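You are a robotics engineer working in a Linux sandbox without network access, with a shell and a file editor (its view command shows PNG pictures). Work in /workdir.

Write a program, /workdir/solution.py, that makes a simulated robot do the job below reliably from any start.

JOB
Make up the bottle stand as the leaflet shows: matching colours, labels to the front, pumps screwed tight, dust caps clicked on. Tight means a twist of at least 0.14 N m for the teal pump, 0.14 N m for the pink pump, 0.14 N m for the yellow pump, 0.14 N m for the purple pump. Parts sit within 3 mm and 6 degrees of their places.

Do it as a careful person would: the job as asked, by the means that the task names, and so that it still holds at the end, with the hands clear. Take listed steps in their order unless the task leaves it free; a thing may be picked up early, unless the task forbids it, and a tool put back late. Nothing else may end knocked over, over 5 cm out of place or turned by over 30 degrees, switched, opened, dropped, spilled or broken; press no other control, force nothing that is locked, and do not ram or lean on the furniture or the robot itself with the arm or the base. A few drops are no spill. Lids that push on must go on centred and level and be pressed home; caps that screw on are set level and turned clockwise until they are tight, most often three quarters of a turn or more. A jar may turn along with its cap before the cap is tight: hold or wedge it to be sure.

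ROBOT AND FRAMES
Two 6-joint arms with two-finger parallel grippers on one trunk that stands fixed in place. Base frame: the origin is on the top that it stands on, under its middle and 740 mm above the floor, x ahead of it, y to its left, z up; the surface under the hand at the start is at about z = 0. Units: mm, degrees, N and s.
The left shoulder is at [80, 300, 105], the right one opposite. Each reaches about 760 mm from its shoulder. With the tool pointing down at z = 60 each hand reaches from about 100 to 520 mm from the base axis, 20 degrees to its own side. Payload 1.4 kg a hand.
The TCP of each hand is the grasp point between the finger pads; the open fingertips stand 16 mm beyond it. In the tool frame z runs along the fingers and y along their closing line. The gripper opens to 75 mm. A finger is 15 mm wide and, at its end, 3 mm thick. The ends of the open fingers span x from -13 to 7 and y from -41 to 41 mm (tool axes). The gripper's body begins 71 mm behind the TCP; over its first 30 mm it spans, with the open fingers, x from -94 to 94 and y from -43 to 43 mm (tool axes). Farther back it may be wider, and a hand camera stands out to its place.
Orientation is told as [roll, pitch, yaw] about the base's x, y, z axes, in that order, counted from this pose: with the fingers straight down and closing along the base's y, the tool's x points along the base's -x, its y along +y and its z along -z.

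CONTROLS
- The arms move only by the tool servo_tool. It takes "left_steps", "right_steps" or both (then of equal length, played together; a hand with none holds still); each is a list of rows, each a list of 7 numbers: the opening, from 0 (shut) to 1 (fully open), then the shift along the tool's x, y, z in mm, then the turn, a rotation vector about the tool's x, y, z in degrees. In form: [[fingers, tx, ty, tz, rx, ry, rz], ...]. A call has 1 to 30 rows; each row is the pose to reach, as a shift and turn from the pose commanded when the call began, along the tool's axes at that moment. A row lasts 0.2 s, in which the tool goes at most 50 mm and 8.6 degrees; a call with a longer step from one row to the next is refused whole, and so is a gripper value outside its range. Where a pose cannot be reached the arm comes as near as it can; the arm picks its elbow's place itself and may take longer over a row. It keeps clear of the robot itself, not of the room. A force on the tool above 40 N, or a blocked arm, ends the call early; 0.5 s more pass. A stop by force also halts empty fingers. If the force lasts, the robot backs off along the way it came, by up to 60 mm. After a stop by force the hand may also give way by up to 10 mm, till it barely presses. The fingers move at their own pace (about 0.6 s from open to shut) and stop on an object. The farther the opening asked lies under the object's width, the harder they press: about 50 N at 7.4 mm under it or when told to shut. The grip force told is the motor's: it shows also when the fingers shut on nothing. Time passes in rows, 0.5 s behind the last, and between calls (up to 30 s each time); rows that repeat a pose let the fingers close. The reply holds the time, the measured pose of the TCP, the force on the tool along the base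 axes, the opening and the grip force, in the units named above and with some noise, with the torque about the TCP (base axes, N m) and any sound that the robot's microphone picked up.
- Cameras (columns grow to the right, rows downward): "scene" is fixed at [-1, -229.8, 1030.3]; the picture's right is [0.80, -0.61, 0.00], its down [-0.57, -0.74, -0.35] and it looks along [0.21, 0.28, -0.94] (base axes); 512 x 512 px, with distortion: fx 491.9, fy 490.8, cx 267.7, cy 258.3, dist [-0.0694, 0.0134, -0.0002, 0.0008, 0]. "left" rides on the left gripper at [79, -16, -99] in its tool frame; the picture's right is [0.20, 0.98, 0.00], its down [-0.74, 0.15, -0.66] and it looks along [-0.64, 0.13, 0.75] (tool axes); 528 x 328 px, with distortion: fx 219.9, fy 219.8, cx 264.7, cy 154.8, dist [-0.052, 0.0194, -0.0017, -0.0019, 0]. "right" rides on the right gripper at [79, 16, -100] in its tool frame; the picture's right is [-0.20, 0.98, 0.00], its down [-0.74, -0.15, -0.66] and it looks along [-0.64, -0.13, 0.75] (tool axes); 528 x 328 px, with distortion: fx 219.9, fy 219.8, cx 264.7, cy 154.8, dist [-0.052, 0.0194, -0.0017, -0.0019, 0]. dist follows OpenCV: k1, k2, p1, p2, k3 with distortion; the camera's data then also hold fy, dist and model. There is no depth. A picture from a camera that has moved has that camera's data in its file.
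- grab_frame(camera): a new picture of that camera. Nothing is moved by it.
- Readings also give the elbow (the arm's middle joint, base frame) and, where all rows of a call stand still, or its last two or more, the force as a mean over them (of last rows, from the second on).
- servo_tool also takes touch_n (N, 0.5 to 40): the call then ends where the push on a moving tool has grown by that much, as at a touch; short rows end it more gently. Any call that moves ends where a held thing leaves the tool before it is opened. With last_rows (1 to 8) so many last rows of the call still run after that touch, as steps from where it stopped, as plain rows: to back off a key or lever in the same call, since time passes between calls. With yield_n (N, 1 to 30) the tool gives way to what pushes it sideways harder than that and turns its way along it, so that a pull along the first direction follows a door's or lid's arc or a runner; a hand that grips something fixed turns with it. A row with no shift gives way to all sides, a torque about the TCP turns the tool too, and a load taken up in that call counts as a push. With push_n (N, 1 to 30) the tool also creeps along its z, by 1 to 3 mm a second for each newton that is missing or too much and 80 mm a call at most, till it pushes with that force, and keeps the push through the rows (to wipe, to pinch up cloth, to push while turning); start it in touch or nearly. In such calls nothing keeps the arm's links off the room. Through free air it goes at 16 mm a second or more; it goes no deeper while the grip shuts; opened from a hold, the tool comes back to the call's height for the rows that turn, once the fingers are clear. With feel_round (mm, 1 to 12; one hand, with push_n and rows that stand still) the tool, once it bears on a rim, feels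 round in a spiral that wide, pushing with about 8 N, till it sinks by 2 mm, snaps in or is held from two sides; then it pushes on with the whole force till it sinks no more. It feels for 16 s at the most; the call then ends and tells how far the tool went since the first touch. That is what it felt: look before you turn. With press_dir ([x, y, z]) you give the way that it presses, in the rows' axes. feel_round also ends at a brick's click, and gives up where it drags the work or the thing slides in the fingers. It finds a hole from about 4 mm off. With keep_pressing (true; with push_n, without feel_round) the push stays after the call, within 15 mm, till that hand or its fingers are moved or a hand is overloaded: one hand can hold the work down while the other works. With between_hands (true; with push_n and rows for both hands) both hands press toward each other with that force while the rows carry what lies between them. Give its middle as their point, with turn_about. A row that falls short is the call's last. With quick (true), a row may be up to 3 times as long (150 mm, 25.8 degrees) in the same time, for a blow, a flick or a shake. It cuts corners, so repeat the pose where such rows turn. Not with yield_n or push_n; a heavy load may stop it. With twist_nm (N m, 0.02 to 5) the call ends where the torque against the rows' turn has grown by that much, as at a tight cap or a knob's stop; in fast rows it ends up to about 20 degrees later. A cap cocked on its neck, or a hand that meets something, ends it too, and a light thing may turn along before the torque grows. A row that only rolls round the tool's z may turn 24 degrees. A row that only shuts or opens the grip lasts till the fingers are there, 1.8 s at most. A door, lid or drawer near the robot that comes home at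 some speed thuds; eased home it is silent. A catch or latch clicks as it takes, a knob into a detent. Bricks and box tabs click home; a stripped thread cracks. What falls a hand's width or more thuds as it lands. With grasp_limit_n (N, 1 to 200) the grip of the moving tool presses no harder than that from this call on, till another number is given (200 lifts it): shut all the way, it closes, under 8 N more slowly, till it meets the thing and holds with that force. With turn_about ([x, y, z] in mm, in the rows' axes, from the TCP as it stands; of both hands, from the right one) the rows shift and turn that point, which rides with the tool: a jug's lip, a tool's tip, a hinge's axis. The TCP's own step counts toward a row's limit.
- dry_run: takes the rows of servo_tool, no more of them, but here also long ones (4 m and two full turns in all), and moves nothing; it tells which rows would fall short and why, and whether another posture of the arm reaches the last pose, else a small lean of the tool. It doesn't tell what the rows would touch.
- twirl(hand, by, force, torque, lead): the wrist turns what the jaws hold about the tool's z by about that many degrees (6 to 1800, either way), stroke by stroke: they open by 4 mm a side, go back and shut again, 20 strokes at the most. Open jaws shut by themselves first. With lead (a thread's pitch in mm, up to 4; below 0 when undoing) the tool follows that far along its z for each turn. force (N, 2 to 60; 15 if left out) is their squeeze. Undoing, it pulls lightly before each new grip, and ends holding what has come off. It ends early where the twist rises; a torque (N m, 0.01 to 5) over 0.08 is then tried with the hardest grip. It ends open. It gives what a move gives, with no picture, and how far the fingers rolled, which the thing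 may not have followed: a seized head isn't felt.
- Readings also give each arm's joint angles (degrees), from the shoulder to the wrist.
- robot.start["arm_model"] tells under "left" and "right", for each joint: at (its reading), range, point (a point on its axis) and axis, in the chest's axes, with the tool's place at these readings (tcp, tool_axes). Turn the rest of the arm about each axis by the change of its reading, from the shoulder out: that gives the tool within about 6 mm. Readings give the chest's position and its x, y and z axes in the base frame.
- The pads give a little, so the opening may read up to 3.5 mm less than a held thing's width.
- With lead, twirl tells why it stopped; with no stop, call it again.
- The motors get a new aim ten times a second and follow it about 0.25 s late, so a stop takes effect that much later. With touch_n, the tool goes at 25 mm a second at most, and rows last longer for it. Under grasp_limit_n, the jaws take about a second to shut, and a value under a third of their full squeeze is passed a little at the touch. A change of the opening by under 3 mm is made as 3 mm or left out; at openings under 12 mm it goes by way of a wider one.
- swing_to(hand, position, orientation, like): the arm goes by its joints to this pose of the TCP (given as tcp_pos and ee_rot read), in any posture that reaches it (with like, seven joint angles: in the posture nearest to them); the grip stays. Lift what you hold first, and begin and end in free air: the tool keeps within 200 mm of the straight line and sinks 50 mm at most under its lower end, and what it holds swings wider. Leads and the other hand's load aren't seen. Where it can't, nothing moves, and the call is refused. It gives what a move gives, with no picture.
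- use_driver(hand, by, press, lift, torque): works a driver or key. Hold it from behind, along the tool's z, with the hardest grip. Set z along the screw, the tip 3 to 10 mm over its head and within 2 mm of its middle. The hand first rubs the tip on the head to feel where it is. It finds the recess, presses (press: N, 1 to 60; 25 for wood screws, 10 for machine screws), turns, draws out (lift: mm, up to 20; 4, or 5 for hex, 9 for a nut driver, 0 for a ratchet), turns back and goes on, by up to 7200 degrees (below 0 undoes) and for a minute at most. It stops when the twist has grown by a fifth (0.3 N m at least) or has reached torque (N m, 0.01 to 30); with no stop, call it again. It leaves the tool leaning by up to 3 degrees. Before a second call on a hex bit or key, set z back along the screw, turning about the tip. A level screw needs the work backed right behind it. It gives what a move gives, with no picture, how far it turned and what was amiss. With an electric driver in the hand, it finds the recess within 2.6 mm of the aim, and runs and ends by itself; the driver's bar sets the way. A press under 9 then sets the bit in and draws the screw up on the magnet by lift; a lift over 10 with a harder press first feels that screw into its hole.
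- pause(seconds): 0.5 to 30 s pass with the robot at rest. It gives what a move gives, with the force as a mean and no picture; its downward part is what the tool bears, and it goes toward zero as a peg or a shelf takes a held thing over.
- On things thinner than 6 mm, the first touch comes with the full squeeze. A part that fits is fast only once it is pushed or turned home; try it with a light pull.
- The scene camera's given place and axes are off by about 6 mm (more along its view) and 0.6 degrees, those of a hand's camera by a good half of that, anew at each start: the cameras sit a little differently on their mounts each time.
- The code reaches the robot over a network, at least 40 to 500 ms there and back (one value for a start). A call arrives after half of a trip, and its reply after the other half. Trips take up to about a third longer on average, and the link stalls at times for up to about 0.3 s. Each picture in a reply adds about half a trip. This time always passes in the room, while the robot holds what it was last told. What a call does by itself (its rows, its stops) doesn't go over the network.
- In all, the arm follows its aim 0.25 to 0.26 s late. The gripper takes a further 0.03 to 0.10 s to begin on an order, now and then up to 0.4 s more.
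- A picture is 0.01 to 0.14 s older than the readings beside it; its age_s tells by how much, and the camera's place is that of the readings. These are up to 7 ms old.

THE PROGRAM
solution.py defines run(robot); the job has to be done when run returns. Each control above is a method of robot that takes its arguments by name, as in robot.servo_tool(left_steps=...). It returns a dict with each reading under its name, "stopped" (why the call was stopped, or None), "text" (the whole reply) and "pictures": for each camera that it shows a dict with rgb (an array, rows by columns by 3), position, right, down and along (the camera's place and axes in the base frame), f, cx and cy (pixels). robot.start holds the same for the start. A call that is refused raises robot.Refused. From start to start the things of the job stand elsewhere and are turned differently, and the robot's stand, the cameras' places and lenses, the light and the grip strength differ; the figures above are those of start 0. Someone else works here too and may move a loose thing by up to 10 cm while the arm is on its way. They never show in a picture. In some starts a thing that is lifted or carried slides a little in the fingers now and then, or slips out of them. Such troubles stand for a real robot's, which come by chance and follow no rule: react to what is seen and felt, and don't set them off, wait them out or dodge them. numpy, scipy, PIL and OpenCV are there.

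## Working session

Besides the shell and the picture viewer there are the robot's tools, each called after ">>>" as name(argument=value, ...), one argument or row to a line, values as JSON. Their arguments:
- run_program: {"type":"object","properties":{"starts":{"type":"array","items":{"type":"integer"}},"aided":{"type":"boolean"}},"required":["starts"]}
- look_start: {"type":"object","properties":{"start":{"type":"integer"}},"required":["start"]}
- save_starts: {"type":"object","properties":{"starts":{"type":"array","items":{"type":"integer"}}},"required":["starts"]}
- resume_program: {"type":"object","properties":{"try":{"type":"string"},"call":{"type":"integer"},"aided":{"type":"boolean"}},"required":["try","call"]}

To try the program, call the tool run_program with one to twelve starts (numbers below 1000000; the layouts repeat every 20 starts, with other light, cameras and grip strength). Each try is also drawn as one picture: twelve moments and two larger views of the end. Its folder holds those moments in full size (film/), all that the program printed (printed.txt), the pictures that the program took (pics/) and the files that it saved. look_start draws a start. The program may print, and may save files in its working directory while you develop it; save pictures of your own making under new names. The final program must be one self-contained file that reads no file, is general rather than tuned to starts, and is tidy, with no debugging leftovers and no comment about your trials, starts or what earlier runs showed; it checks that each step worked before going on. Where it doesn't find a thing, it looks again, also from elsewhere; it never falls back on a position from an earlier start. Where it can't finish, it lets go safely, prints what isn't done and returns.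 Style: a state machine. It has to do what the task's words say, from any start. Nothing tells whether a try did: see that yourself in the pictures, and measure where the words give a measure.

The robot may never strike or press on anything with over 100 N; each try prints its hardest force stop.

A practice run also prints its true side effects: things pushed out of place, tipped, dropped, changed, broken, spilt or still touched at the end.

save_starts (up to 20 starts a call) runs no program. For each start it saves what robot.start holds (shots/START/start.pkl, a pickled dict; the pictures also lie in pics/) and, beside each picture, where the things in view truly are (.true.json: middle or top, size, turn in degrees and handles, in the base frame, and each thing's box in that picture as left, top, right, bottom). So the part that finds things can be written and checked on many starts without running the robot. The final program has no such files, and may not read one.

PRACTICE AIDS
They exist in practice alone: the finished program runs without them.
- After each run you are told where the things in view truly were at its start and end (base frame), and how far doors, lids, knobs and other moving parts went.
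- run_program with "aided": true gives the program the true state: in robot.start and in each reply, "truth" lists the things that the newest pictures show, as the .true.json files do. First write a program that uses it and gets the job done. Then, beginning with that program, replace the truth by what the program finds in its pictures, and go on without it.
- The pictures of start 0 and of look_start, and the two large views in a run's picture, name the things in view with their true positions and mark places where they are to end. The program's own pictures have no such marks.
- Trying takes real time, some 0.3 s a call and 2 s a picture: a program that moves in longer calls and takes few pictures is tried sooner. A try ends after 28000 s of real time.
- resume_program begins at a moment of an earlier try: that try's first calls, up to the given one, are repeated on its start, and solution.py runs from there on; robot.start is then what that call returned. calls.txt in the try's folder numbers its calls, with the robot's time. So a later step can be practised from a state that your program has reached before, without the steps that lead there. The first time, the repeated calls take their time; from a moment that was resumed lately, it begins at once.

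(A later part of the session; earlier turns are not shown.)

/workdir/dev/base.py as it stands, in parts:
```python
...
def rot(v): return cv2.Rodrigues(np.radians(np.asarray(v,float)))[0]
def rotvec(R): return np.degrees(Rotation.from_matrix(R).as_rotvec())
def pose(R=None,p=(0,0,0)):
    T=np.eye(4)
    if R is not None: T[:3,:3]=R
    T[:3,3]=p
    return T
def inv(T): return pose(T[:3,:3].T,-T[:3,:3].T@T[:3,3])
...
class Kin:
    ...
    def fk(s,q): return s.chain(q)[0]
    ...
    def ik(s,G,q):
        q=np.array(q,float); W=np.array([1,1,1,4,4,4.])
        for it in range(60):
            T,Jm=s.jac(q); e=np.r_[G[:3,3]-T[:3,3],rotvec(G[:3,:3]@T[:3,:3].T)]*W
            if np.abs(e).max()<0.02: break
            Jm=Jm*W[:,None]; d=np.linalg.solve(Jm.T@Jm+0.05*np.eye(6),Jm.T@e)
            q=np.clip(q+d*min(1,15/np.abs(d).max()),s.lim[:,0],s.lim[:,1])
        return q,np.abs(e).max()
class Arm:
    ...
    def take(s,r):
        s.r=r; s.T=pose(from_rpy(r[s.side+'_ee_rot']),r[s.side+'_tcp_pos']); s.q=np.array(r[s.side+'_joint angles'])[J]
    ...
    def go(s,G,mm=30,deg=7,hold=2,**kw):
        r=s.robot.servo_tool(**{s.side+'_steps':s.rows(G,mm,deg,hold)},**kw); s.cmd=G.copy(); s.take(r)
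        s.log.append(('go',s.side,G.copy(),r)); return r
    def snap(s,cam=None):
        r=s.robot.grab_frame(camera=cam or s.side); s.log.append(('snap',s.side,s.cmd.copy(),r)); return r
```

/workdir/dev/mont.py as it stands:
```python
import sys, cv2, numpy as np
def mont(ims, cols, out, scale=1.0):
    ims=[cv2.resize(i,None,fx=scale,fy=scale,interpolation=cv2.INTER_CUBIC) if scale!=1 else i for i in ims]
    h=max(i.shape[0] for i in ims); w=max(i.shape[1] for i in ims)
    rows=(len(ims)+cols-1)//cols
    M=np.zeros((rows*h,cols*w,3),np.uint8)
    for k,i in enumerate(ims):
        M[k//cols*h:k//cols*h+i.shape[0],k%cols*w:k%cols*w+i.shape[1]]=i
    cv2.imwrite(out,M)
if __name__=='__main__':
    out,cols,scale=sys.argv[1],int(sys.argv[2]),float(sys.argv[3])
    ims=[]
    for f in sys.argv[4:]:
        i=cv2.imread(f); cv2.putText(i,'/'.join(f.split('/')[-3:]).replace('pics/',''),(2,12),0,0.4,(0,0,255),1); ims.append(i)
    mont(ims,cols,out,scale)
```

```bash
cd /workdir; ls runs runs/002_start0 runs/002_start0/pics | head -40; head -c 6500 runs/002_start0/printed.txt; head -5 runs/002_start0/calls.txt | cut -c1-300
```

```text
runs:
002_start0

runs/002_start0:
calls.txt
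film
film.png
log.pkl
pics
printed.txt
solution.py

runs/002_start0/pics:
000_left.json
000_left.png
000_right.json
000_right.png
000_scene.json
000_scene.png
002_left.json
002_left.png
007_left.json
007_left.png
009_left.json
009_left.png
011_left.json
011_left.png
014_left.json
014_left.png
016_left.json
016_left.png
019_left.json
019_left.png
021_left.json
021_left.png
024_left.json
024_left.png
026_left.json
026_left.png
028_left.json
/workdir/runs/002_start0 ['.link', 'solution.py', 'printed.txt', 'pics'] ['Refused', 'start']
dict_keys(['stopped', 'text', 'time_s', 'left_tcp_pos', 'left_ee_rot', 'left_ft_force', 'left_mean force', 'left_torque', 'left_opening', 'left_finger_force', 'left_joint angles', 'left_elbow', 'right_tcp_pos', 'right_ee_rot', 'right_ft_force', 'right_mean force', 'right_torque', 'right_opening', 'right_finger_force', 'right_joint angles', 'right_elbow', "left joints allow a turn about the tool's z of", 'chest position', 'chest axes', 'truth', 'pictures']) time_s: 2.0
left_tcp_pos: [381.1, 300.5, 200.6]
left_ee_rot: [-0.2, -29.8, 0.2]
left_ft_force: [1.3, 0.5, 1.2]
left_mean force: [1.37, -0.6, 1.51]
left_torque: [-0.01, 0.0, 0.02]
left_opening: 75.0
left_finger_force: 0.1
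left_joint angles: [-0.2, -5.3, 0.0, 94.5, 61.0, 89.8, 0.0]
left_elbow: [56.2, 299.9, 367.8]
right_tcp_pos: [397.9, -296.5, 122.3]
right_ee_rot: [0.3, 1.2, 0.2]
right_ft_force: [0.1, 0.3, 0.9]
right_mean force: [-0.04, -0.15, -0.04]
right_torque: [-0.02, -0.03, -0.04]
right_opening: 75.0
right_finger_force: 0.0
right_joint angles: [0.4, 25.9, 0.0, 73.5, 81.8, 89.7, 0.2]
right_elbow: [195.1, -299.0, 342.9]
left joints allow a turn about the tool's z of: [120.0, -120.0]
chest position: [-0.0, 0.0, 105.0]
chest axes: [[1.0, 0.0, 0.0], [0.0, 1.0, 0.0], [0.0, 0.0, 1.0]] dict_keys([])
dict_keys(['stopped', 'text', 'taken', 'truth', 'pictures']) taken
{'stopped': None, 'text': 'left hand would fall short: row 3, 4, 5, 6 (row 3: joint 4 at its end (1 is at the shoulder); short by 19.0 mm and 4.0 degrees; no clear posture reaches the last pose from here)', 'left hand would fall short': 'row 3, 4, 5, 6 (row 3: joint 4 at its end (1 is at the shoulder); short by 19.0 mm and 4.0 degrees; no clear posture reaches the last pose from here)', 'truth': [{'name': 'teal refill bottle', 'centre': [330.0, 377.0, 43.0], 'size': [40.0, 40.0, 86.0], 'yaw': -25.0, 'tilt': 0, 'foot_top_z': [0.0, 86.0]}, {'name': 'pink refill bottle', 'centre': [256.0, 238.0, 43.0], 'size': [40.0, 40.0, 86.0], 'yaw': -88.0, 'tilt': 0, 'foot_top_z': [0.0, 86.0]}, {'name': 'yellow refill bottle', 'centre': [190.0, 383.0, 43.0], 'size': [40.0, 40.0, 86.0], 'yaw': -96.0, 'tilt': 0, 'foot_top_z': [0.0, 86.0]}, {'name': 'purple refill bottle', 'centre': [363.0, 287.0, 43.0], 'size': [40.0, 40.0, 86.0], 'yaw': 54.0, 'tilt': 0, 'foot_top_z': [0.0, 86.0]}, {'name': 'teal pump', 'centre': [334.0, -226.0, 69.0], 'size': [27.0, 27.0, 109.0], 'yaw': -90.0, 'tilt': 0, 'foot_top_z': [14.0, 123.0]}, {'name': 'pink pump', 'centre':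 [224.0, -226.0, 69.0], 'size': [27.0, 27.0, 109.0], 'yaw': -90.0, 'tilt': 0, 'foot_top_z': [14.0, 123.0]}, {'name': 'dust cap', 'centre': [170.0, -368.0, 17.0], 'size': [28.0, 28.0, 33.0], 'yaw': 100.0, 'tilt': 0, 'foot_top_z': [0.0, 33.0]}, {'name': 'yellow pump', 'centre': [389.0, -226.0, 69.0], 'size': [27.0, 27.0, 109.0], 'yaw': -90.0, 'tilt': 0, 'foot_top_z': [14.0, 123.0]}, {'name': 'dust cap', 'centre': [430.0, -325.0, 17.0], 'size': [28.0, 28.0, 33.0], 'yaw': -112.0, 'tilt': 0, 'foot_top_z': [0.0, 33.0]}, {'name': 'purple pump', 'centre': [279.0, -226.0, 69.0], 'size': [27.0, 27.0, 109.0], 'yaw': -90.0, 'tilt': 0, 'foot_top_z': [14.0, 123.0]}, {'name': 'dust cap', 'centre': [269.0, -408.0, 17.0], 'size': [28.0, 28.0, 33.0], 'yaw': -108.0, 'tilt': 0, 'foot_top_z': [0.0, 33.0]}, {'name': 'pump holder', 'centre': [306.0, -226.0, 38.0], 'size': [242.0, 90.0, 76.0], 'yaw': 0.0, 'tilt': 0, 'foot_top_z': [0.0, 76.0]}, {'name': 'bottle stand', 'centre': [312.0, 50.0, 17.0], 'size': [280.0, 105.0, 34.0], 'yaw': -90.0, 'tilt': 0, 'foot_top_z': [0.0, 34.0]}, {'name': 'bottle stand leaflet', 'centre': [607.0, -12.0, 133.0], 'size': [420.0, 193.0, 265.0], 'yaw': -97.0, 'tilt': 0, 'foot_top_z': [0.0, 265.0]}], 'pictures': {}}
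left [330, 120, 160] -30 15 ik [33.7   7.69 87.65 69.69 90.96  3.57] 0.0 dq [-0.1  -0.19  0.35 -0.09  0.14 -0.47] dp [ 0.1  1.7 -0.4] fk [-0.28 -0.01 -0.18] [-0.7, 0.4, -1.1] None 6.7
left [400, 60, 170] -20 40 ik [ 38.4    6.14  93.95  41.39 101.71  14.3 ] 0.02 dq [ 0.2  -0.14 -0.15  0.31 -0.11  0.1 ] dp [-1.7 -0.8  0.7] fk [ 0.   -0.2   0.58] [0.2, -1.0, 0.8] None 8.6
left [440, 40, 160] -10 30 ik [ 36.92  26.77  65.28  60.71 103.09  23.74] 0.0 dq [ 0.18 -0.27  0.12 -0.01  0.01 -0.54] dp [-1.4 -0.5  1.7] fk [ 0.19  0.1  -0.25] [-2.8, 1.2, -1.9] None 10.4
left [330, 100, 120] 0 10 ik [35.11 14.25 88.65 68.9  95.74 34.7 ] 0.01 dq [ 0.09  0.55 -0.45 -0.4   0.26 -0.2 ] dp [ 3.  -2.1 -1.3] fk [0.2  0.3  0.17] [0.8, -1.2, 1.2] None 12.5
left [330, 100, 120] -60 10 ik [ 37.47  14.3   88.62  67.82  86.19 -22.22] 0.0 dq [-0.07  0.2  -0.12 -0.02  0.41  0.32] dp [ 1.5  0.9 -0.5] fk [-0.2  -0.13  0.01] [-0.1, 0.4, -1.1] None 15.5
left [330, 100, 120] -100 10 ik [ 38.7   14.09  88.73  72.34  81.24 -60.93] 0.0 dq [-0.1   0.11  0.17 -0.44  0.36  0.13] dp [ 1.7  0.6 -1.2] fk [ 0.11 -0.04 -0.05] [0.6, -0.2, -0.1] None 17.8
left [300, 100, 150] -40 35 ik [ 39.76 -13.44 114.85  43.59  89.87  -0.2 ] 0.0 dq [-0.36  0.14 -0.25  0.11 -0.47 -0.5 ] dp [1.  0.5 0.4] fk [ 0.12 -0.14  0.26] [0.7, 0.2, -0.3] None 21.0
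left [260, 238, 140] 0 5 ik [ 15.13  -8.77 108.59  75.35  91.31  15.07] 0.01 dq [ 0.47 -0.23  0.31 -0.05  0.19  0.33] dp [-1.3 -1.1 -0.4] fk [-0.15  0.04 -0.13] [-0.8, 0.0, -0.6] None 23.8
left [200, 238, 130] 0 20 ik [ 26.48 -34.89 127.18  69.67  98.78  25.08] 0.0 dq [ 0.02  0.49 -0.58 -0.27 -0.28 -0.38] dp [ 2.7 -2.1  2. ] fk [-0.13  0.15 -0.12] [1.2, 0.7, 1.6] None 25.5
left [330, 330, 150] 20 5 ik [-7.66  5.   93.02 77.1  91.07 12.29] 0.01 dq [ 0.16 -0.3   0.38 -0.4   0.23  0.41] dp [ 0.1 -0.3 -0.8] fk [ 0.02 -0.1   0.4 ] [-1.1, -0.2, -0.3] None 27.9
left [330, 330, 150] -50 5 ik [ -1.49   3.03  95.09  78.76  86.1  -51.38] 0.0 dq [-0.21 -0.13  0.11 -0.26  0.   -0.02] dp [ 0.6  0.9 -0.3] fk [-0.1   0.14  0.37] [-0.8, -0.6, -0.6] None 31.1
right [330, -20, 160] 30 20 ik [46.7  18.01 75.45 67.33 95.64 15.75] 0.0 dq [-0.1  -0.11 -0.25 -0.03  0.06 -0.35] dp [ 1.3 -0.2  1.8] fk [ 0.06 -0.02  0.17] [-1.4, -1.3, -1.6] None 34.2
right [440, -60, 160] 10 30 ik [ 34.68  23.56  70.03  58.73 102.05  21.71] 0.01 dq [-0.08 -0.76  0.97 -0.13 -0.15 -0.61] dp [-2.8 -2.7 -0.1] fk [0.19 0.16 0.41] [-0.4, -1.0, -0.7] None 36.1
right [330, -30, 120] 0 10 ik [43.51 24.99 74.11 73.62 96.87 43.08] 0.0 dq [ 0.09 -0.29 -0.11 -0.32  0.33  0.02] dp [1.8 0.8 2. ] fk [-0.3   0.12  0.24] [0.9, 0.2, -0.5] None 38.3
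right [330, -30, 120] 60 10 ik [ 45.54  25.09  74.07  71.16 1 2.0 s servo_tool
2 2.1 s grab_frame
3 2.2 s dry_run
4 4.2 s servo_tool
5 6.7 s servo_tool
```

```bash
cd /workdir; ls runs/002_start0/pics/*.png | xargs -n1 basename | tr '\n' ' '; python3 dev/mont.py tmp/a.png 3 1 $(ls runs/002_start0/pics/*_left.png | tail -12); python3 dev/mont.py tmp/b.png 3 1 $(ls runs/002_start0/pics/*_right.png | tail -10|grep -v 028)
```

```text
000_left.png 000_right.png 000_scene.png 002_left.png 007_left.png 009_left.png 011_left.png 014_left.png 016_left.png 019_left.png 021_left.png 024_left.png 026_left.png 028_left.png 031_left.png 033_right.png 036_right.png 038_right.png 041_right.png 043_right.png 046_right.png 048_right.png 051_right.png 053_right.png 056_right.png 057_scene.png 
```

View /workdir/tmp/a.png

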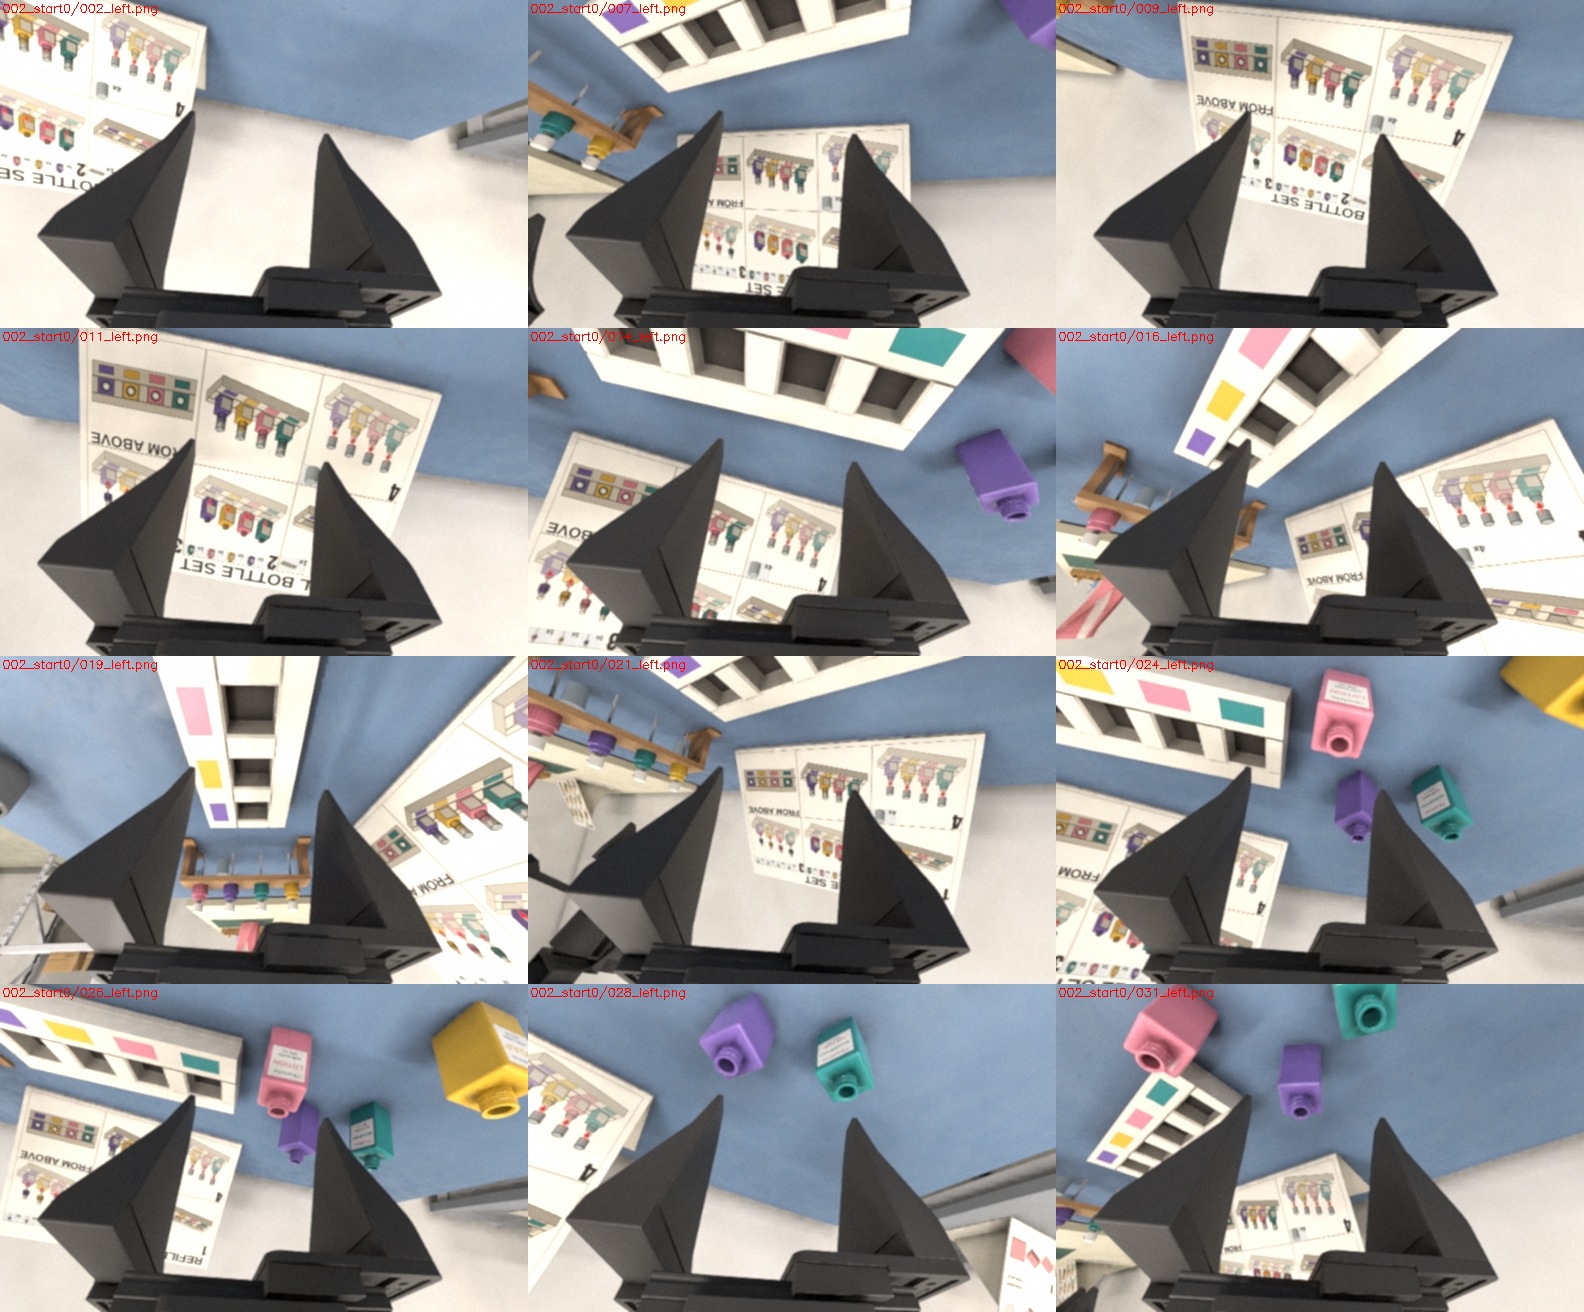

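View /workdir/tmp/b.png

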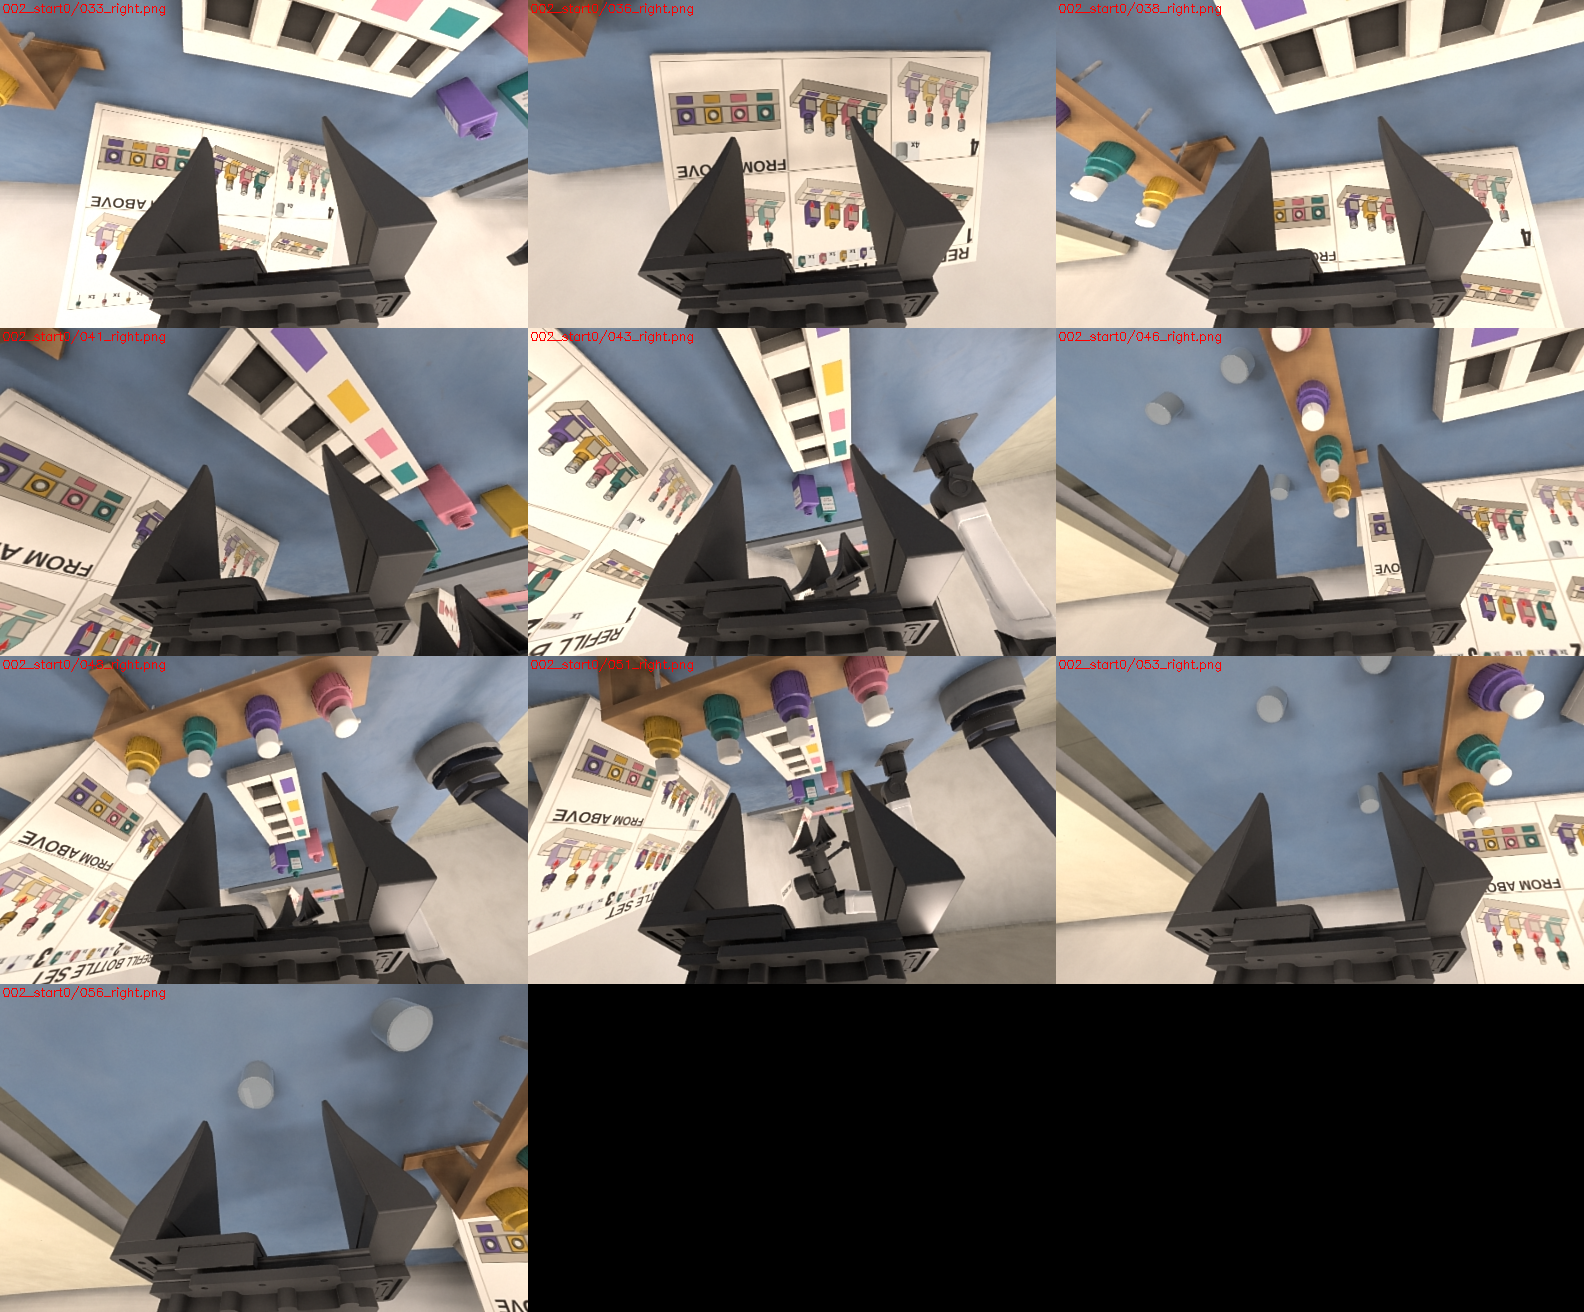

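```bash
cd /workdir; cat > dev/crop.py <<'E'
import sys, cv2, numpy as np
sys.path.insert(0,'/workdir/dev')
from mont import mont
def crop(f,x0,y0,x1,y1,s,flip=True):
    i=cv2.imread(f) if isinstance(f,str) else f
    c=cv2.resize(i[y0:y1,x0:x1],None,fx=s,fy=s,interpolation=cv2.INTER_CUBIC)
    return c[::-1,::-1].copy() if flip else c
E
python3 - <<'E'
import sys; sys.path.insert(0,'dev')
from crop import *
P='runs/002_start0/pics/'
mont([crop(P+'019_left.png',170,165,320,265,5),crop(P+'038_right.png',0,50,190,240,3),crop(P+'036_right.png',120,45,470,200,2.1),crop('shots/16/pics/000_scene.png',245,260,440,400,3.8,False),crop(P+'048_right.png',170,0,380,130,3.5),crop(P+'056_right.png',220,0,528,160,2.4)],2,'tmp/a.png')
E
```

```text
(no output)
```

View /workdir/tmp/a.png

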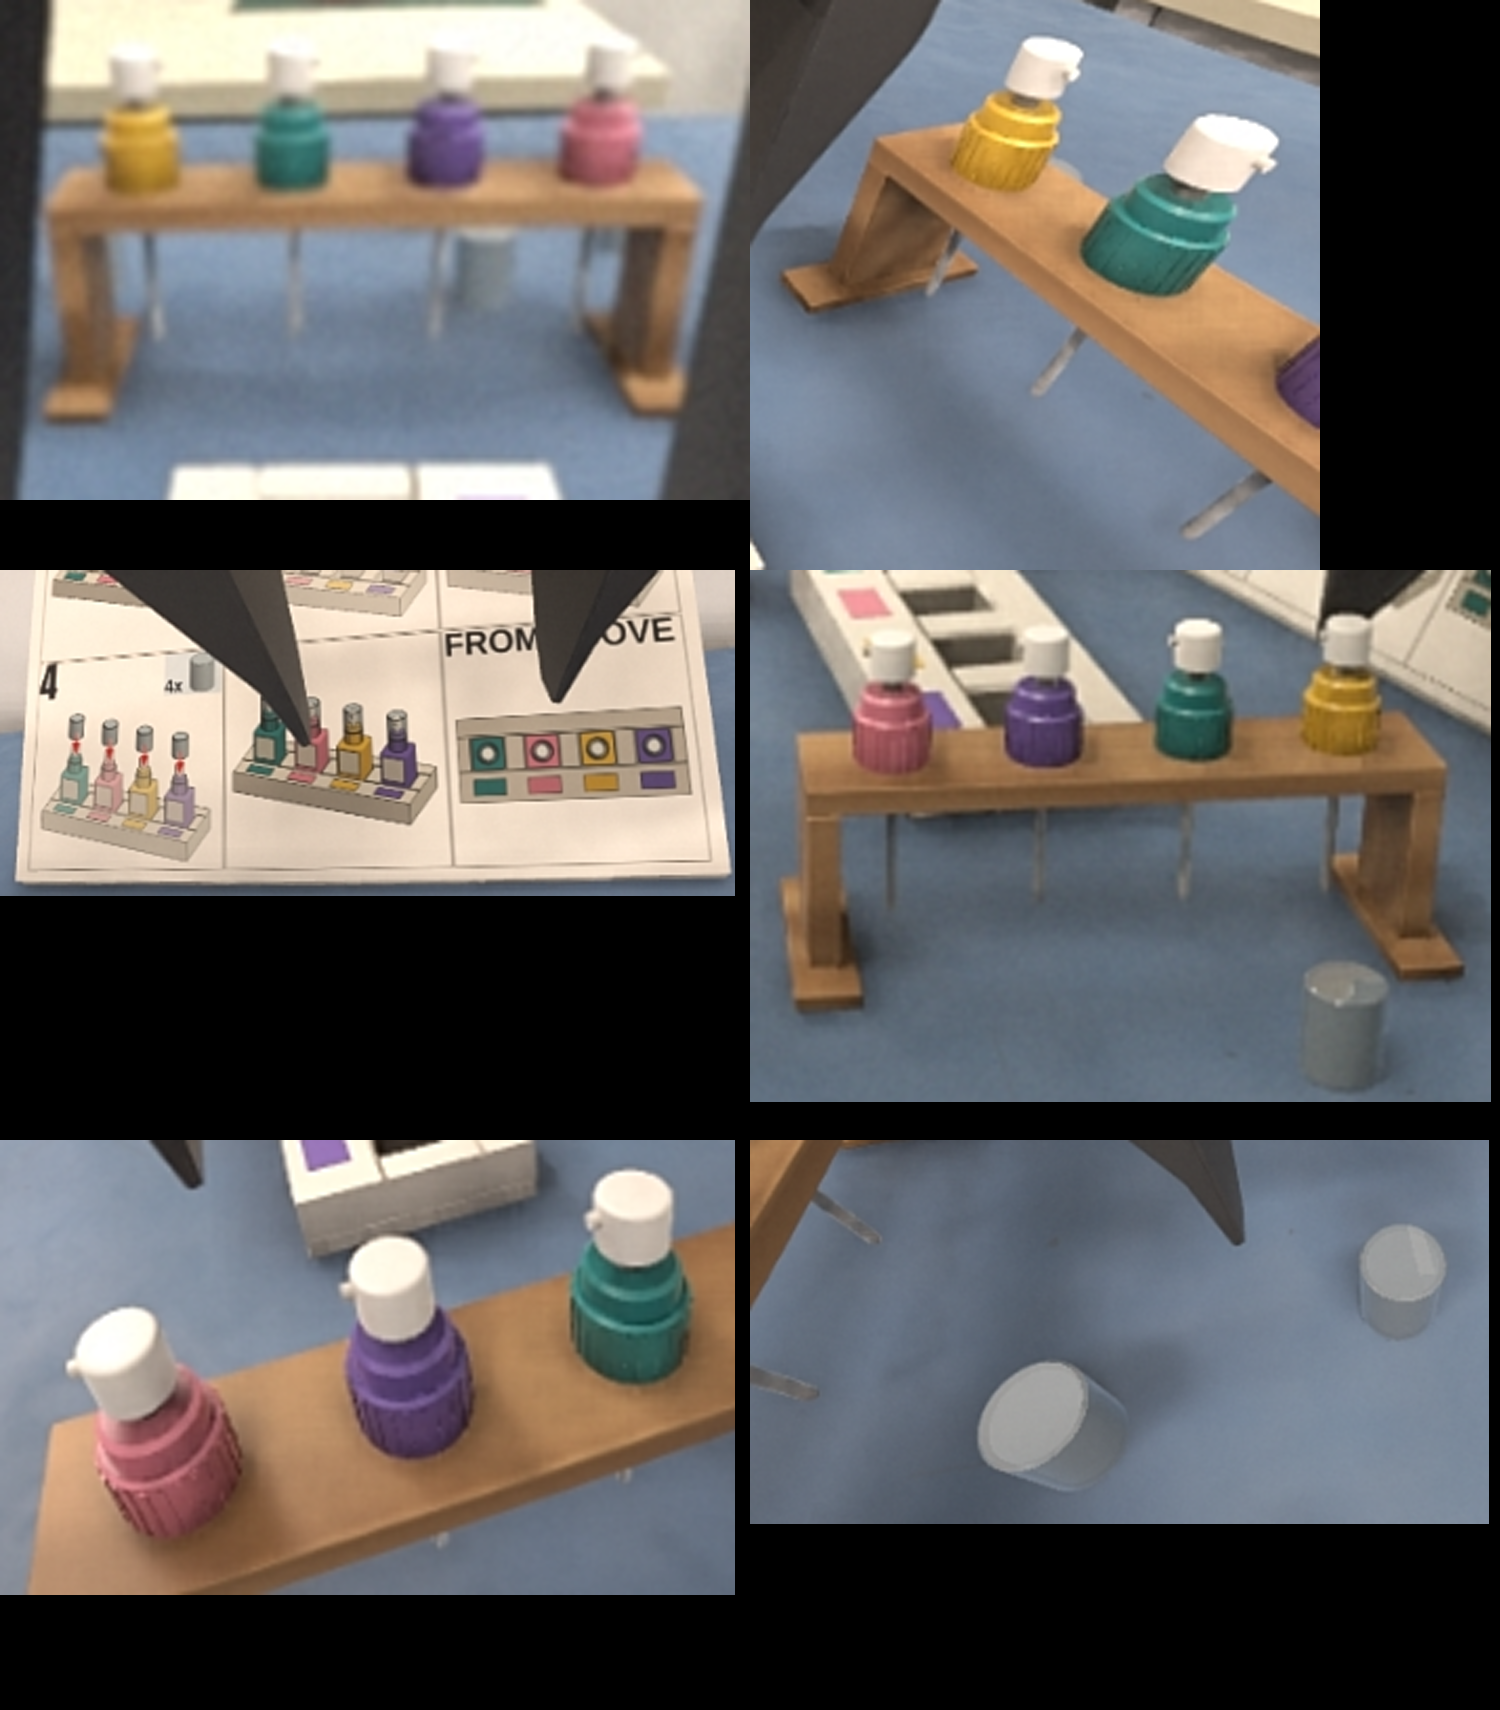

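```bash
cd /workdir; cat > dev/vis0.py <<'E'
import sys; sys.path.insert(0,'/workdir/dev')
from base import *
from mont import mont
import json
def campose(p): 
    return pose(Rotation.from_matrix(np.array([p['right'],p['down'],p['along']]).T).as_matrix(),p['position'])
def proj(p,C,P):
    X=(np.asarray(P,float)-C[:3,3])@C[:3,:3]; z=np.maximum(X[...,2],1e-3); x=X[...,0]/z; y=X[...,1]/z
    k1,k2,p1,p2,k3=p['dist']; r2=np.minimum(x*x+y*y,4); g=1+r2*(k1+r2*(k2+r2*k3))
    return np.stack([p['f']*(x*g+2*p1*x*y+p2*(r2+2*x*x))+p['cx'],p['fy']*(y*g+p1*(r2+2*y*y)+2*p2*x*y)+p['cy']],-1)
def ortho(p,C,c,yaw,z,w,h,s):
    u,v=np.meshgrid((np.arange(w*s)+.5)/s-w/2,h/2-(np.arange(h*s)+.5)/s)
    P=np.stack([u,v,0*u],-1)@rot([0,0,yaw]).T+[c[0],c[1],z]
    m=proj(p,C,P).astype(np.float32); im=cv2.remap(p['rgb'][...,::-1],m[...,0],m[...,1],cv2.INTER_CUBIC)
    for x in range(-w//20*10,w//2,10):
        for y in range(-h//20*10,h//2,10): cv2.circle(im,(int((x+w/2)*s),int((h/2-y)*s)),2 if x%50==0 and y%50==0 else 0,(0,0,255),-1)
    return im
E
python3 - <<'E'
import sys; sys.path.insert(0,'dev')
from vis0 import *
ims=[]
for s,n,z in ((12,'bottle stand',34),(19,'bottle stand',34),(19,'pump holder',76)):
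    d=pickle.load(open(f'shots/{s}/start.pkl','rb')); t=[x for x in json.load(open(f'shots/{s}/pics/000_scene.true.json'))['things'] if x['name']==n][0]
    p=d['pictures']['scene']; ims.append(ortho(p,campose(p),t['centre'],t['yaw'],z,320,130,3))
mont(ims,1,'tmp/a.png')
E
```

```text
(no output)
```

View /workdir/tmp/a.png

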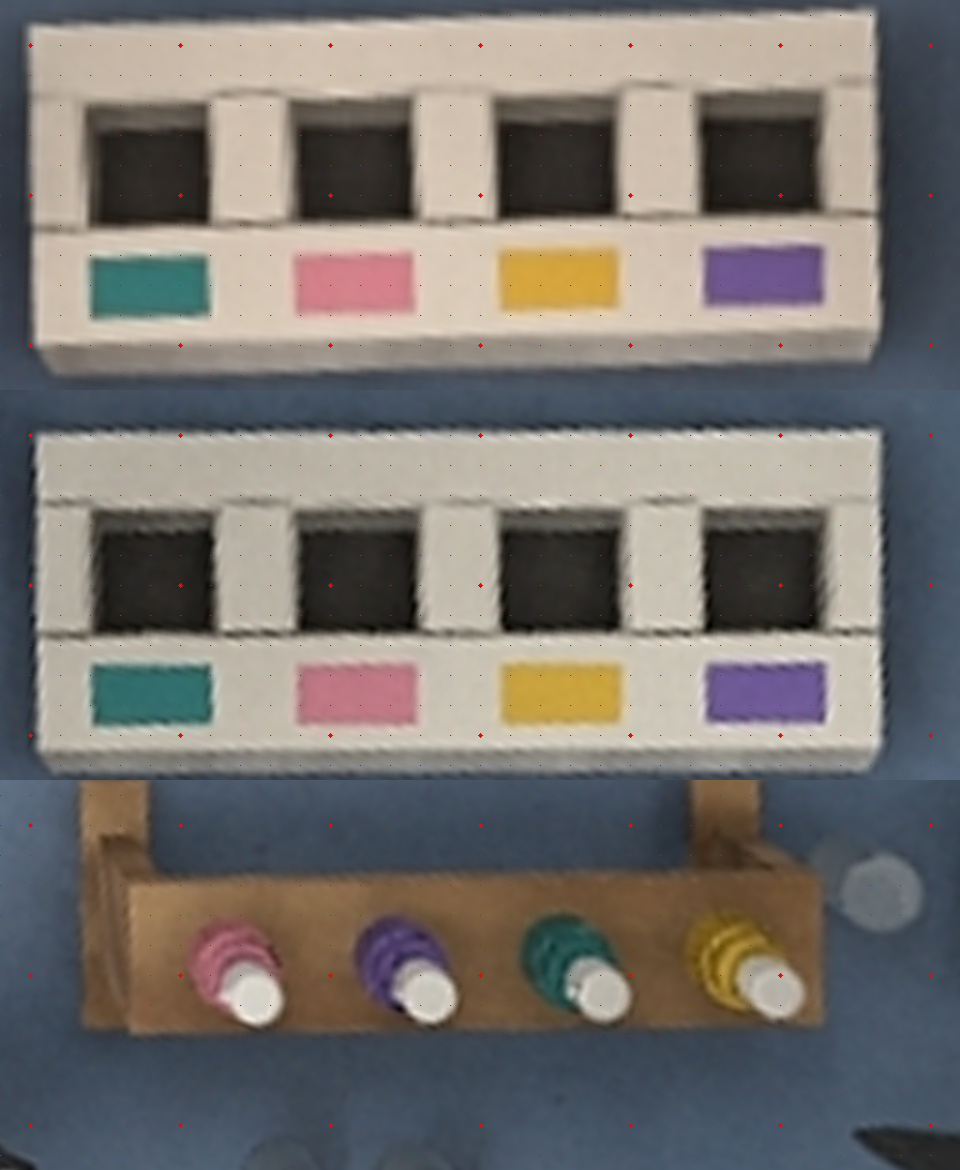

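```bash
cd /workdir; cat >> dev/base.py <<'E'
    def goq(s,q,mm=40,deg=7.5,hold=2):
        q0,_=s.kin.ik(s.cmd,s.q)
        for n in range(1,80):
            Ts=[s.kin.fk(q0+(q-q0)*k/n) for k in range(n+1)]
            Ds=[inv(a)@b for a,b in zip(Ts,Ts[1:])]
            if max(np.linalg.norm(D[:3,3]) for D in Ds)<mm and max(np.linalg.norm(rotvec(D[:3,:3])) for D in Ds)<deg: break
        Ts=Ts[1:]+[Ts[-1]]*hold
        for i in range(0,len(Ts),30):
            Ds=[inv(s.cmd)@T for T in Ts[i:i+30]]
            r=s.robot.servo_tool(**{s.side+'_steps':[[s.grip,*D[:3,3].tolist(),*rotvec(D[:3,:3]).tolist()] for D in Ds]})
            s.cmd=Ts[i:i+30][-1].copy(); s.take(r); s.log.append(('go',s.side,s.cmd.copy(),r))
        return r
def campose(p): 
    return pose(Rotation.from_matrix(np.array([p['right'],p['down'],p['along']]).T).as_matrix(),p['position'])
def proj(p,C,P):
    X=(np.asarray(P,float)-C[:3,3])@C[:3,:3]; z=np.maximum(X[...,2],1e-3); x=X[...,0]/z; y=X[...,1]/z
    k1,k2,p1,p2,k3=p['dist']; r2=np.minimum(x*x+y*y,4); g=1+r2*(k1+r2*(k2+r2*k3))
    return np.stack([p['f']*(x*g+2*p1*x*y+p2*(r2+2*x*x))+p['cx'],p['fy']*(y*g+p1*(r2+2*y*y)+2*p2*x*y)+p['cy']],-1)
E
cat > dev/e2.py <<'E'
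def run(robot):
    log=[]; L=Arm(robot,'left',log); R=Arm(robot,'right',log)
    tr=robot.start['truth']; S=[t for t in tr if t['name']=='bottle stand'][0]['centre']; H=[t for t in tr if t['name']=='pump holder'][0]['centre']
    pts=np.array([[S[0]+a,S[1]+b,34] for a in (-50,-25,0,25,50) for b in np.linspace(-135,135,10)])
    rng=np.random.default_rng(1)
    park=np.array([-20,-25,110,75,90,0.])
    for A in (L,R):
        G=A.cmd.copy(); G[2,3]+=35; G[:3,:3]=G[:3,:3]@rot([0,-8,0]); A.go(G); A.goq(park)
    L.snap('scene')
    for A in (L,R):
        p=robot.start['pictures'][A.side]; X=inv(A.kin.T0)@campose(p)
        qs=[]
        for it in range(20000):
            q=rng.uniform([-50,-60,50,30,55,-110],[80,50,150,85,125,110]); T=A.kin.fk(q)
            if not (150<T[2,3]<230) or T[0,3]<170 or T[0,3]>430 or T[2,2]>-0.8: continue
            if np.hypot(T[0,3]-60,abs(T[1,3])-300)<150: continue
            uv=proj(p,T@X,pts); ok=(uv[:,0]>5)&(uv[:,0]<523)&(uv[:,1]>5)&((uv[:,1]<125)|((abs(uv[:,0]-264)<50)&(uv[:,1]<240)))
            if ok.mean()>0.68: qs.append(q)
            if len(qs)==22: break
        cur=A.q; order=[]
        while qs:
            k=int(np.argmin([np.abs(q-cur).sum() for q in qs])); cur=qs.pop(k); order.append(cur)
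        print(A.side,len(order))
        for q in order:
            if A.goq(q)['stopped']: print(A.r['stopped'])
            A.snap()
        if order:
            for j in range(6):
                for sg in (1,-1):
                    d=np.zeros(6); d[j]=2.5*sg; A.goq(q+d); A.goq(q); A.snap()
        for g in (0.5,0.3,0.0):
            A.grip=g; A.go(A.cmd,hold=4); A.snap()
        A.grip=1.0
        A.goq(park)
    pickle.dump((robot.start,log),open('log.pkl','wb'))
E
cat dev/base.py dev/e2.py > solution.py
```

```text
(no output)
```

>>> run_program(
  starts=[0,5,12,9],
  aided=true,
)

```text
start 0: the program ran to its end; ended at 196 s after 179 calls; force stops 0; side effects: none; picture: runs/003_start0/film.png
truly, at the start (base frame, mm): teal refill bottle middle [330.0, 377.0, 43.0], turned -25.0 degrees; pink refill bottle middle [256.0, 238.0, 43.0], turned -88.0 degrees; yellow refill bottle middle [190.0, 383.0, 43.0], turned -96.0 degrees; purple refill bottle middle [363.0, 287.0, 43.0], turned 54.0 degrees; teal pump middle [334.0, -226.0, 69.0], turned -90.0 degrees; pink pump middle [224.0, -226.0, 69.0], turned -90.0 degrees; dust cap middle [170.0, -368.0, 17.0], turned 100.0 degrees; yellow pump middle [389.0, -226.0, 69.0], turned -90.0 degrees; dust cap middle [430.0, -325.0, 17.0], turned -112.0 degrees; purple pump middle [279.0, -226.0, 69.0], turned -90.0 degrees; dust cap middle [269.0, -408.0, 17.0], turned -108.0 degrees; pump holder middle [306.0, -226.0, 38.0], turned 0.0 degrees; bottle stand middle [312.0, 50.0, 17.0], turned -90.0 degrees; bottle stand leaflet middle [607.0, -12.0, 133.0], turned -97.0 degrees
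truly, at the end (base frame, mm): teal refill bottle middle [330.0, 377.0, 43.0], turned -25.0 degrees; pink refill bottle middle [256.0, 238.0, 43.0], turned -88.0 degrees; yellow refill bottle middle [190.0, 383.0, 43.0], turned -96.0 degrees; purple refill bottle middle [363.0, 287.0, 43.0], turned 54.0 degrees; teal pump middle [334.0, -226.0, 69.0], turned -90.0 degrees; dust cap middle [250.0, -300.0, 17.0], turned -90.0 degrees; pink pump middle [224.0, -226.0, 69.0], turned -90.0 degrees; dust cap middle [170.0, -368.0, 17.0], turned 100.0 degrees; yellow pump middle [389.0, -226.0, 69.0], turned -90.0 degrees; dust cap middle [430.0, -325.0, 17.0], turned -112.0 degrees; purple pump middle [279.0, -226.0, 69.0], turned -90.0 degrees; dust cap middle [269.0, -408.0, 17.0], turned -108.0 degrees; pump holder middle [306.0, -226.0, 38.0], turned 0.0 degrees; bottle stand middle [312.0, 50.0, 17.0], turned -90.0 degrees
left 22
right 22

start 5: the program ran to its end; ended at 232 s after 179 calls; force stops 0; side effects: none; picture: runs/003_start5/film.png
truly, at the start (base frame, mm): teal refill bottle middle [473.0, 283.0, 43.0], turned -60.0 degrees; pink refill bottle middle [215.0, 223.0, 43.0], turned -140.0 degrees; yellow refill bottle middle [302.0, 238.0, 43.0], turned -105.0 degrees; purple refill bottle middle [443.0, 112.0, 43.0], turned -121.0 degrees; teal pump middle [301.0, -210.0, 69.0], turned -91.0 degrees; dust cap middle [238.0, -324.0, 17.0], turned -35.0 degrees; pink pump middle [192.0, -208.0, 69.0], turned -91.0 degrees; yellow pump middle [356.0, -211.0, 69.0], turned -91.0 degrees; dust cap middle [385.0, -342.0, 17.0], turned -112.0 degrees; purple pump middle [247.0, -209.0, 69.0], turned -91.0 degrees; dust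 cap middle [301.0, -401.0, 17.0], turned -100.0 degrees; pump holder middle [274.0, -210.0, 38.0], turned -1.0 degrees; bottle stand middle [312.0, 0.0, 17.0], turned -90.0 degrees; bottle stand leaflet middle [594.0, 6.0, 133.0], turned -91.0 degrees
truly, at the end (base frame, mm): teal refill bottle middle [473.0, 283.0, 43.0], turned -60.0 degrees; pink refill bottle middle [215.0, 223.0, 43.0], turned -140.0 degrees; yellow refill bottle middle [302.0, 238.0, 43.0], turned -105.0 degrees; purple refill bottle middle [443.0, 112.0, 43.0], turned -121.0 degrees; teal pump middle [301.0, -210.0, 69.0], turned -91.0 degrees; dust cap middle [238.0, -324.0, 17.0], turned -35.0 degrees; pink pump middle [192.0, -208.0, 69.0], turned -91.0 degrees; dust cap middle [189.0, -421.0, 17.0], turned -88.0 degrees; yellow pump middle [356.0, -211.0, 69.0], turned -91.0 degrees; dust cap middle [385.0, -342.0, 17.0], turned -112.0 degrees; purple pump middle [247.0, -209.0, 69.0], turned -91.0 degrees; dust cap middle [301.0, -401.0, 17.0], turned -100.0 degrees; pump holder middle [274.0, -210.0, 38.0], turned -1.0 degrees; bottle stand middle [312.0, 0.0, 17.0], turned -90.0 degrees
left 22
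right 22

start 12: the program ran to its end; ended at 202 s after 179 calls; force stops 0; side effects: none; picture: runs/003_start12/film.png
truly, at the start (base frame, mm): teal refill bottle middle [452.0, 273.0, 43.0], turned -106.0 degrees; pink refill bottle middle [201.0, 169.0, 43.0], turned -142.0 degrees; yellow refill bottle middle [239.0, 282.0, 43.0], turned -98.0 degrees; purple refill bottle middle [313.0, 194.0, 43.0], turned -94.0 degrees; teal pump middle [342.0, -216.0, 69.0], turned -93.0 degrees; dust cap middle [153.0, -300.0, 17.0], turned -160.0 degrees; pink pump middle [233.0, -210.0, 69.0], turned -93.0 degrees; dust cap middle [136.0, -420.0, 17.0], turned -68.0 degrees; yellow pump middle [398.0, -222.0, 69.0], turned -94.0 degrees; dust cap middle [352.0, -301.0, 17.0], turned -59.0 degrees; purple pump middle [287.0, -213.0, 69.0], turned -93.0 degrees; dust cap middle [253.0, -423.0, 17.0], turned 20.0 degrees; pump holder middle [315.0, -214.0, 38.0], turned -3.0 degrees; bottle stand middle [312.0, 0.0, 17.0], turned -90.0 degrees; bottle stand leaflet middle [602.0, -7.0, 133.0], turned -94.0 degrees
truly, at the end (base frame, mm): teal refill bottle middle [452.0, 273.0, 43.0], turned -106.0 degrees; pink refill bottle middle [201.0, 169.0, 43.0], turned -142.0 degrees; yellow refill bottle middle [239.0, 282.0, 43.0], turned -98.0 degrees; purple refill bottle middle [313.0, 194.0, 43.0], turned -94.0 degrees; teal pump middle [342.0, -216.0, 69.0], turned -93.0 degrees; dust cap middle [153.0, -300.0, 17.0], turned -160.0 degrees; pink pump middle [233.0, -210.0, 69.0], turned -93.0 degrees; dust cap middle [136.0, -420.0, 17.0], turned -68.0 degrees; yellow pump middle [398.0, -222.0, 69.0], turned -94.0 degrees; dust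 cap middle [352.0, -301.0, 17.0], turned -59.0 degrees; purple pump middle [287.0, -213.0, 69.0], turned -93.0 degrees; dust cap middle [253.0, -423.0, 17.0], turned 20.0 degrees; pump holder middle [315.0, -214.0, 38.0], turned -3.0 degrees; bottle stand middle [312.0, 0.0, 17.0], turned -90.0 degrees
left 22
right 22

start 9: the program ran to its end; ended at 240 s after 179 calls; force stops 0; side effects: none; picture: runs/003_start9/film.png
truly, at the start (base frame, mm): teal refill bottle middle [441.0, 587.0, 43.0], turned -48.0 degrees; pink refill bottle middle [138.0, 384.0, 43.0], turned -84.0 degrees; yellow refill bottle middle [174.0, 578.0, 43.0], turned -43.0 degrees; purple refill bottle middle [345.0, 546.0, 43.0], turned -106.0 degrees; teal pump middle [226.0, 52.0, 69.0], turned -90.0 degrees; dust cap middle [116.0, -50.0, 17.0], turned -81.0 degrees; pink pump middle [116.0, 51.0, 69.0], turned -90.0 degrees; dust cap middle [271.0, -180.0, 17.0], turned -75.0 degrees; yellow pump middle [281.0, 53.0, 69.0], turned -90.0 degrees; dust cap middle [390.0, -7.0, 17.0], turned -60.0 degrees; purple pump middle [171.0, 52.0, 69.0], turned -90.0 degrees; dust cap middle [199.0, -39.0, 17.0], turned -76.0 degrees; bottle stand middle [312.0, 300.0, 17.0], turned -90.0 degrees; bottle stand leaflet middle [626.0, 315.0, 133.0], turned -84.0 degrees; pump holder middle [198.0, 52.0, 38.0], turned 0.0 degrees
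truly, at the end (base frame, mm): teal refill bottle middle [441.0, 587.0, 43.0], turned -48.0 degrees; pink refill bottle middle [138.0, 384.0, 43.0], turned -84.0 degrees; yellow refill bottle middle [174.0, 578.0, 43.0], turned -43.0 degrees; purple refill bottle middle [345.0, 546.0, 43.0], turned -106.0 degrees; teal pump middle [226.0, 52.0, 69.0], turned -90.0 degrees; dust cap middle [116.0, -50.0, 17.0], turned -81.0 degrees; pink pump middle [116.0, 51.0, 69.0], turned -90.0 degrees; dust cap middle [271.0, -180.0, 17.0], turned -75.0 degrees; yellow pump middle [281.0, 53.0, 69.0], turned -90.0 degrees; dust cap middle [390.0, -7.0, 17.0], turned -60.0 degrees; purple pump middle [171.0, 52.0, 69.0], turned -90.0 degrees; dust cap middle [199.0, -39.0, 17.0], turned -76.0 degrees; bottle stand middle [312.0, 300.0, 17.0], turned -90.0 degrees; pump holder middle [198.0, 52.0, 38.0], turned 0.0 degrees; bottle stand leaflet middle [626.0, 315.0, 133.0], turned -84.0 degrees
left 22
right 22
```

```bash
cd /workdir; tail -n 5 runs/00[3-6]*/printed.txt
```

```text
==> runs/003_start0/printed.txt <==
left 22
right 22

==> runs/003_start12/printed.txt <==
left 22
right 22

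==> runs/003_start5/printed.txt <==
left 22
right 22

==> runs/003_start9/printed.txt <==
left 22
right 22
```

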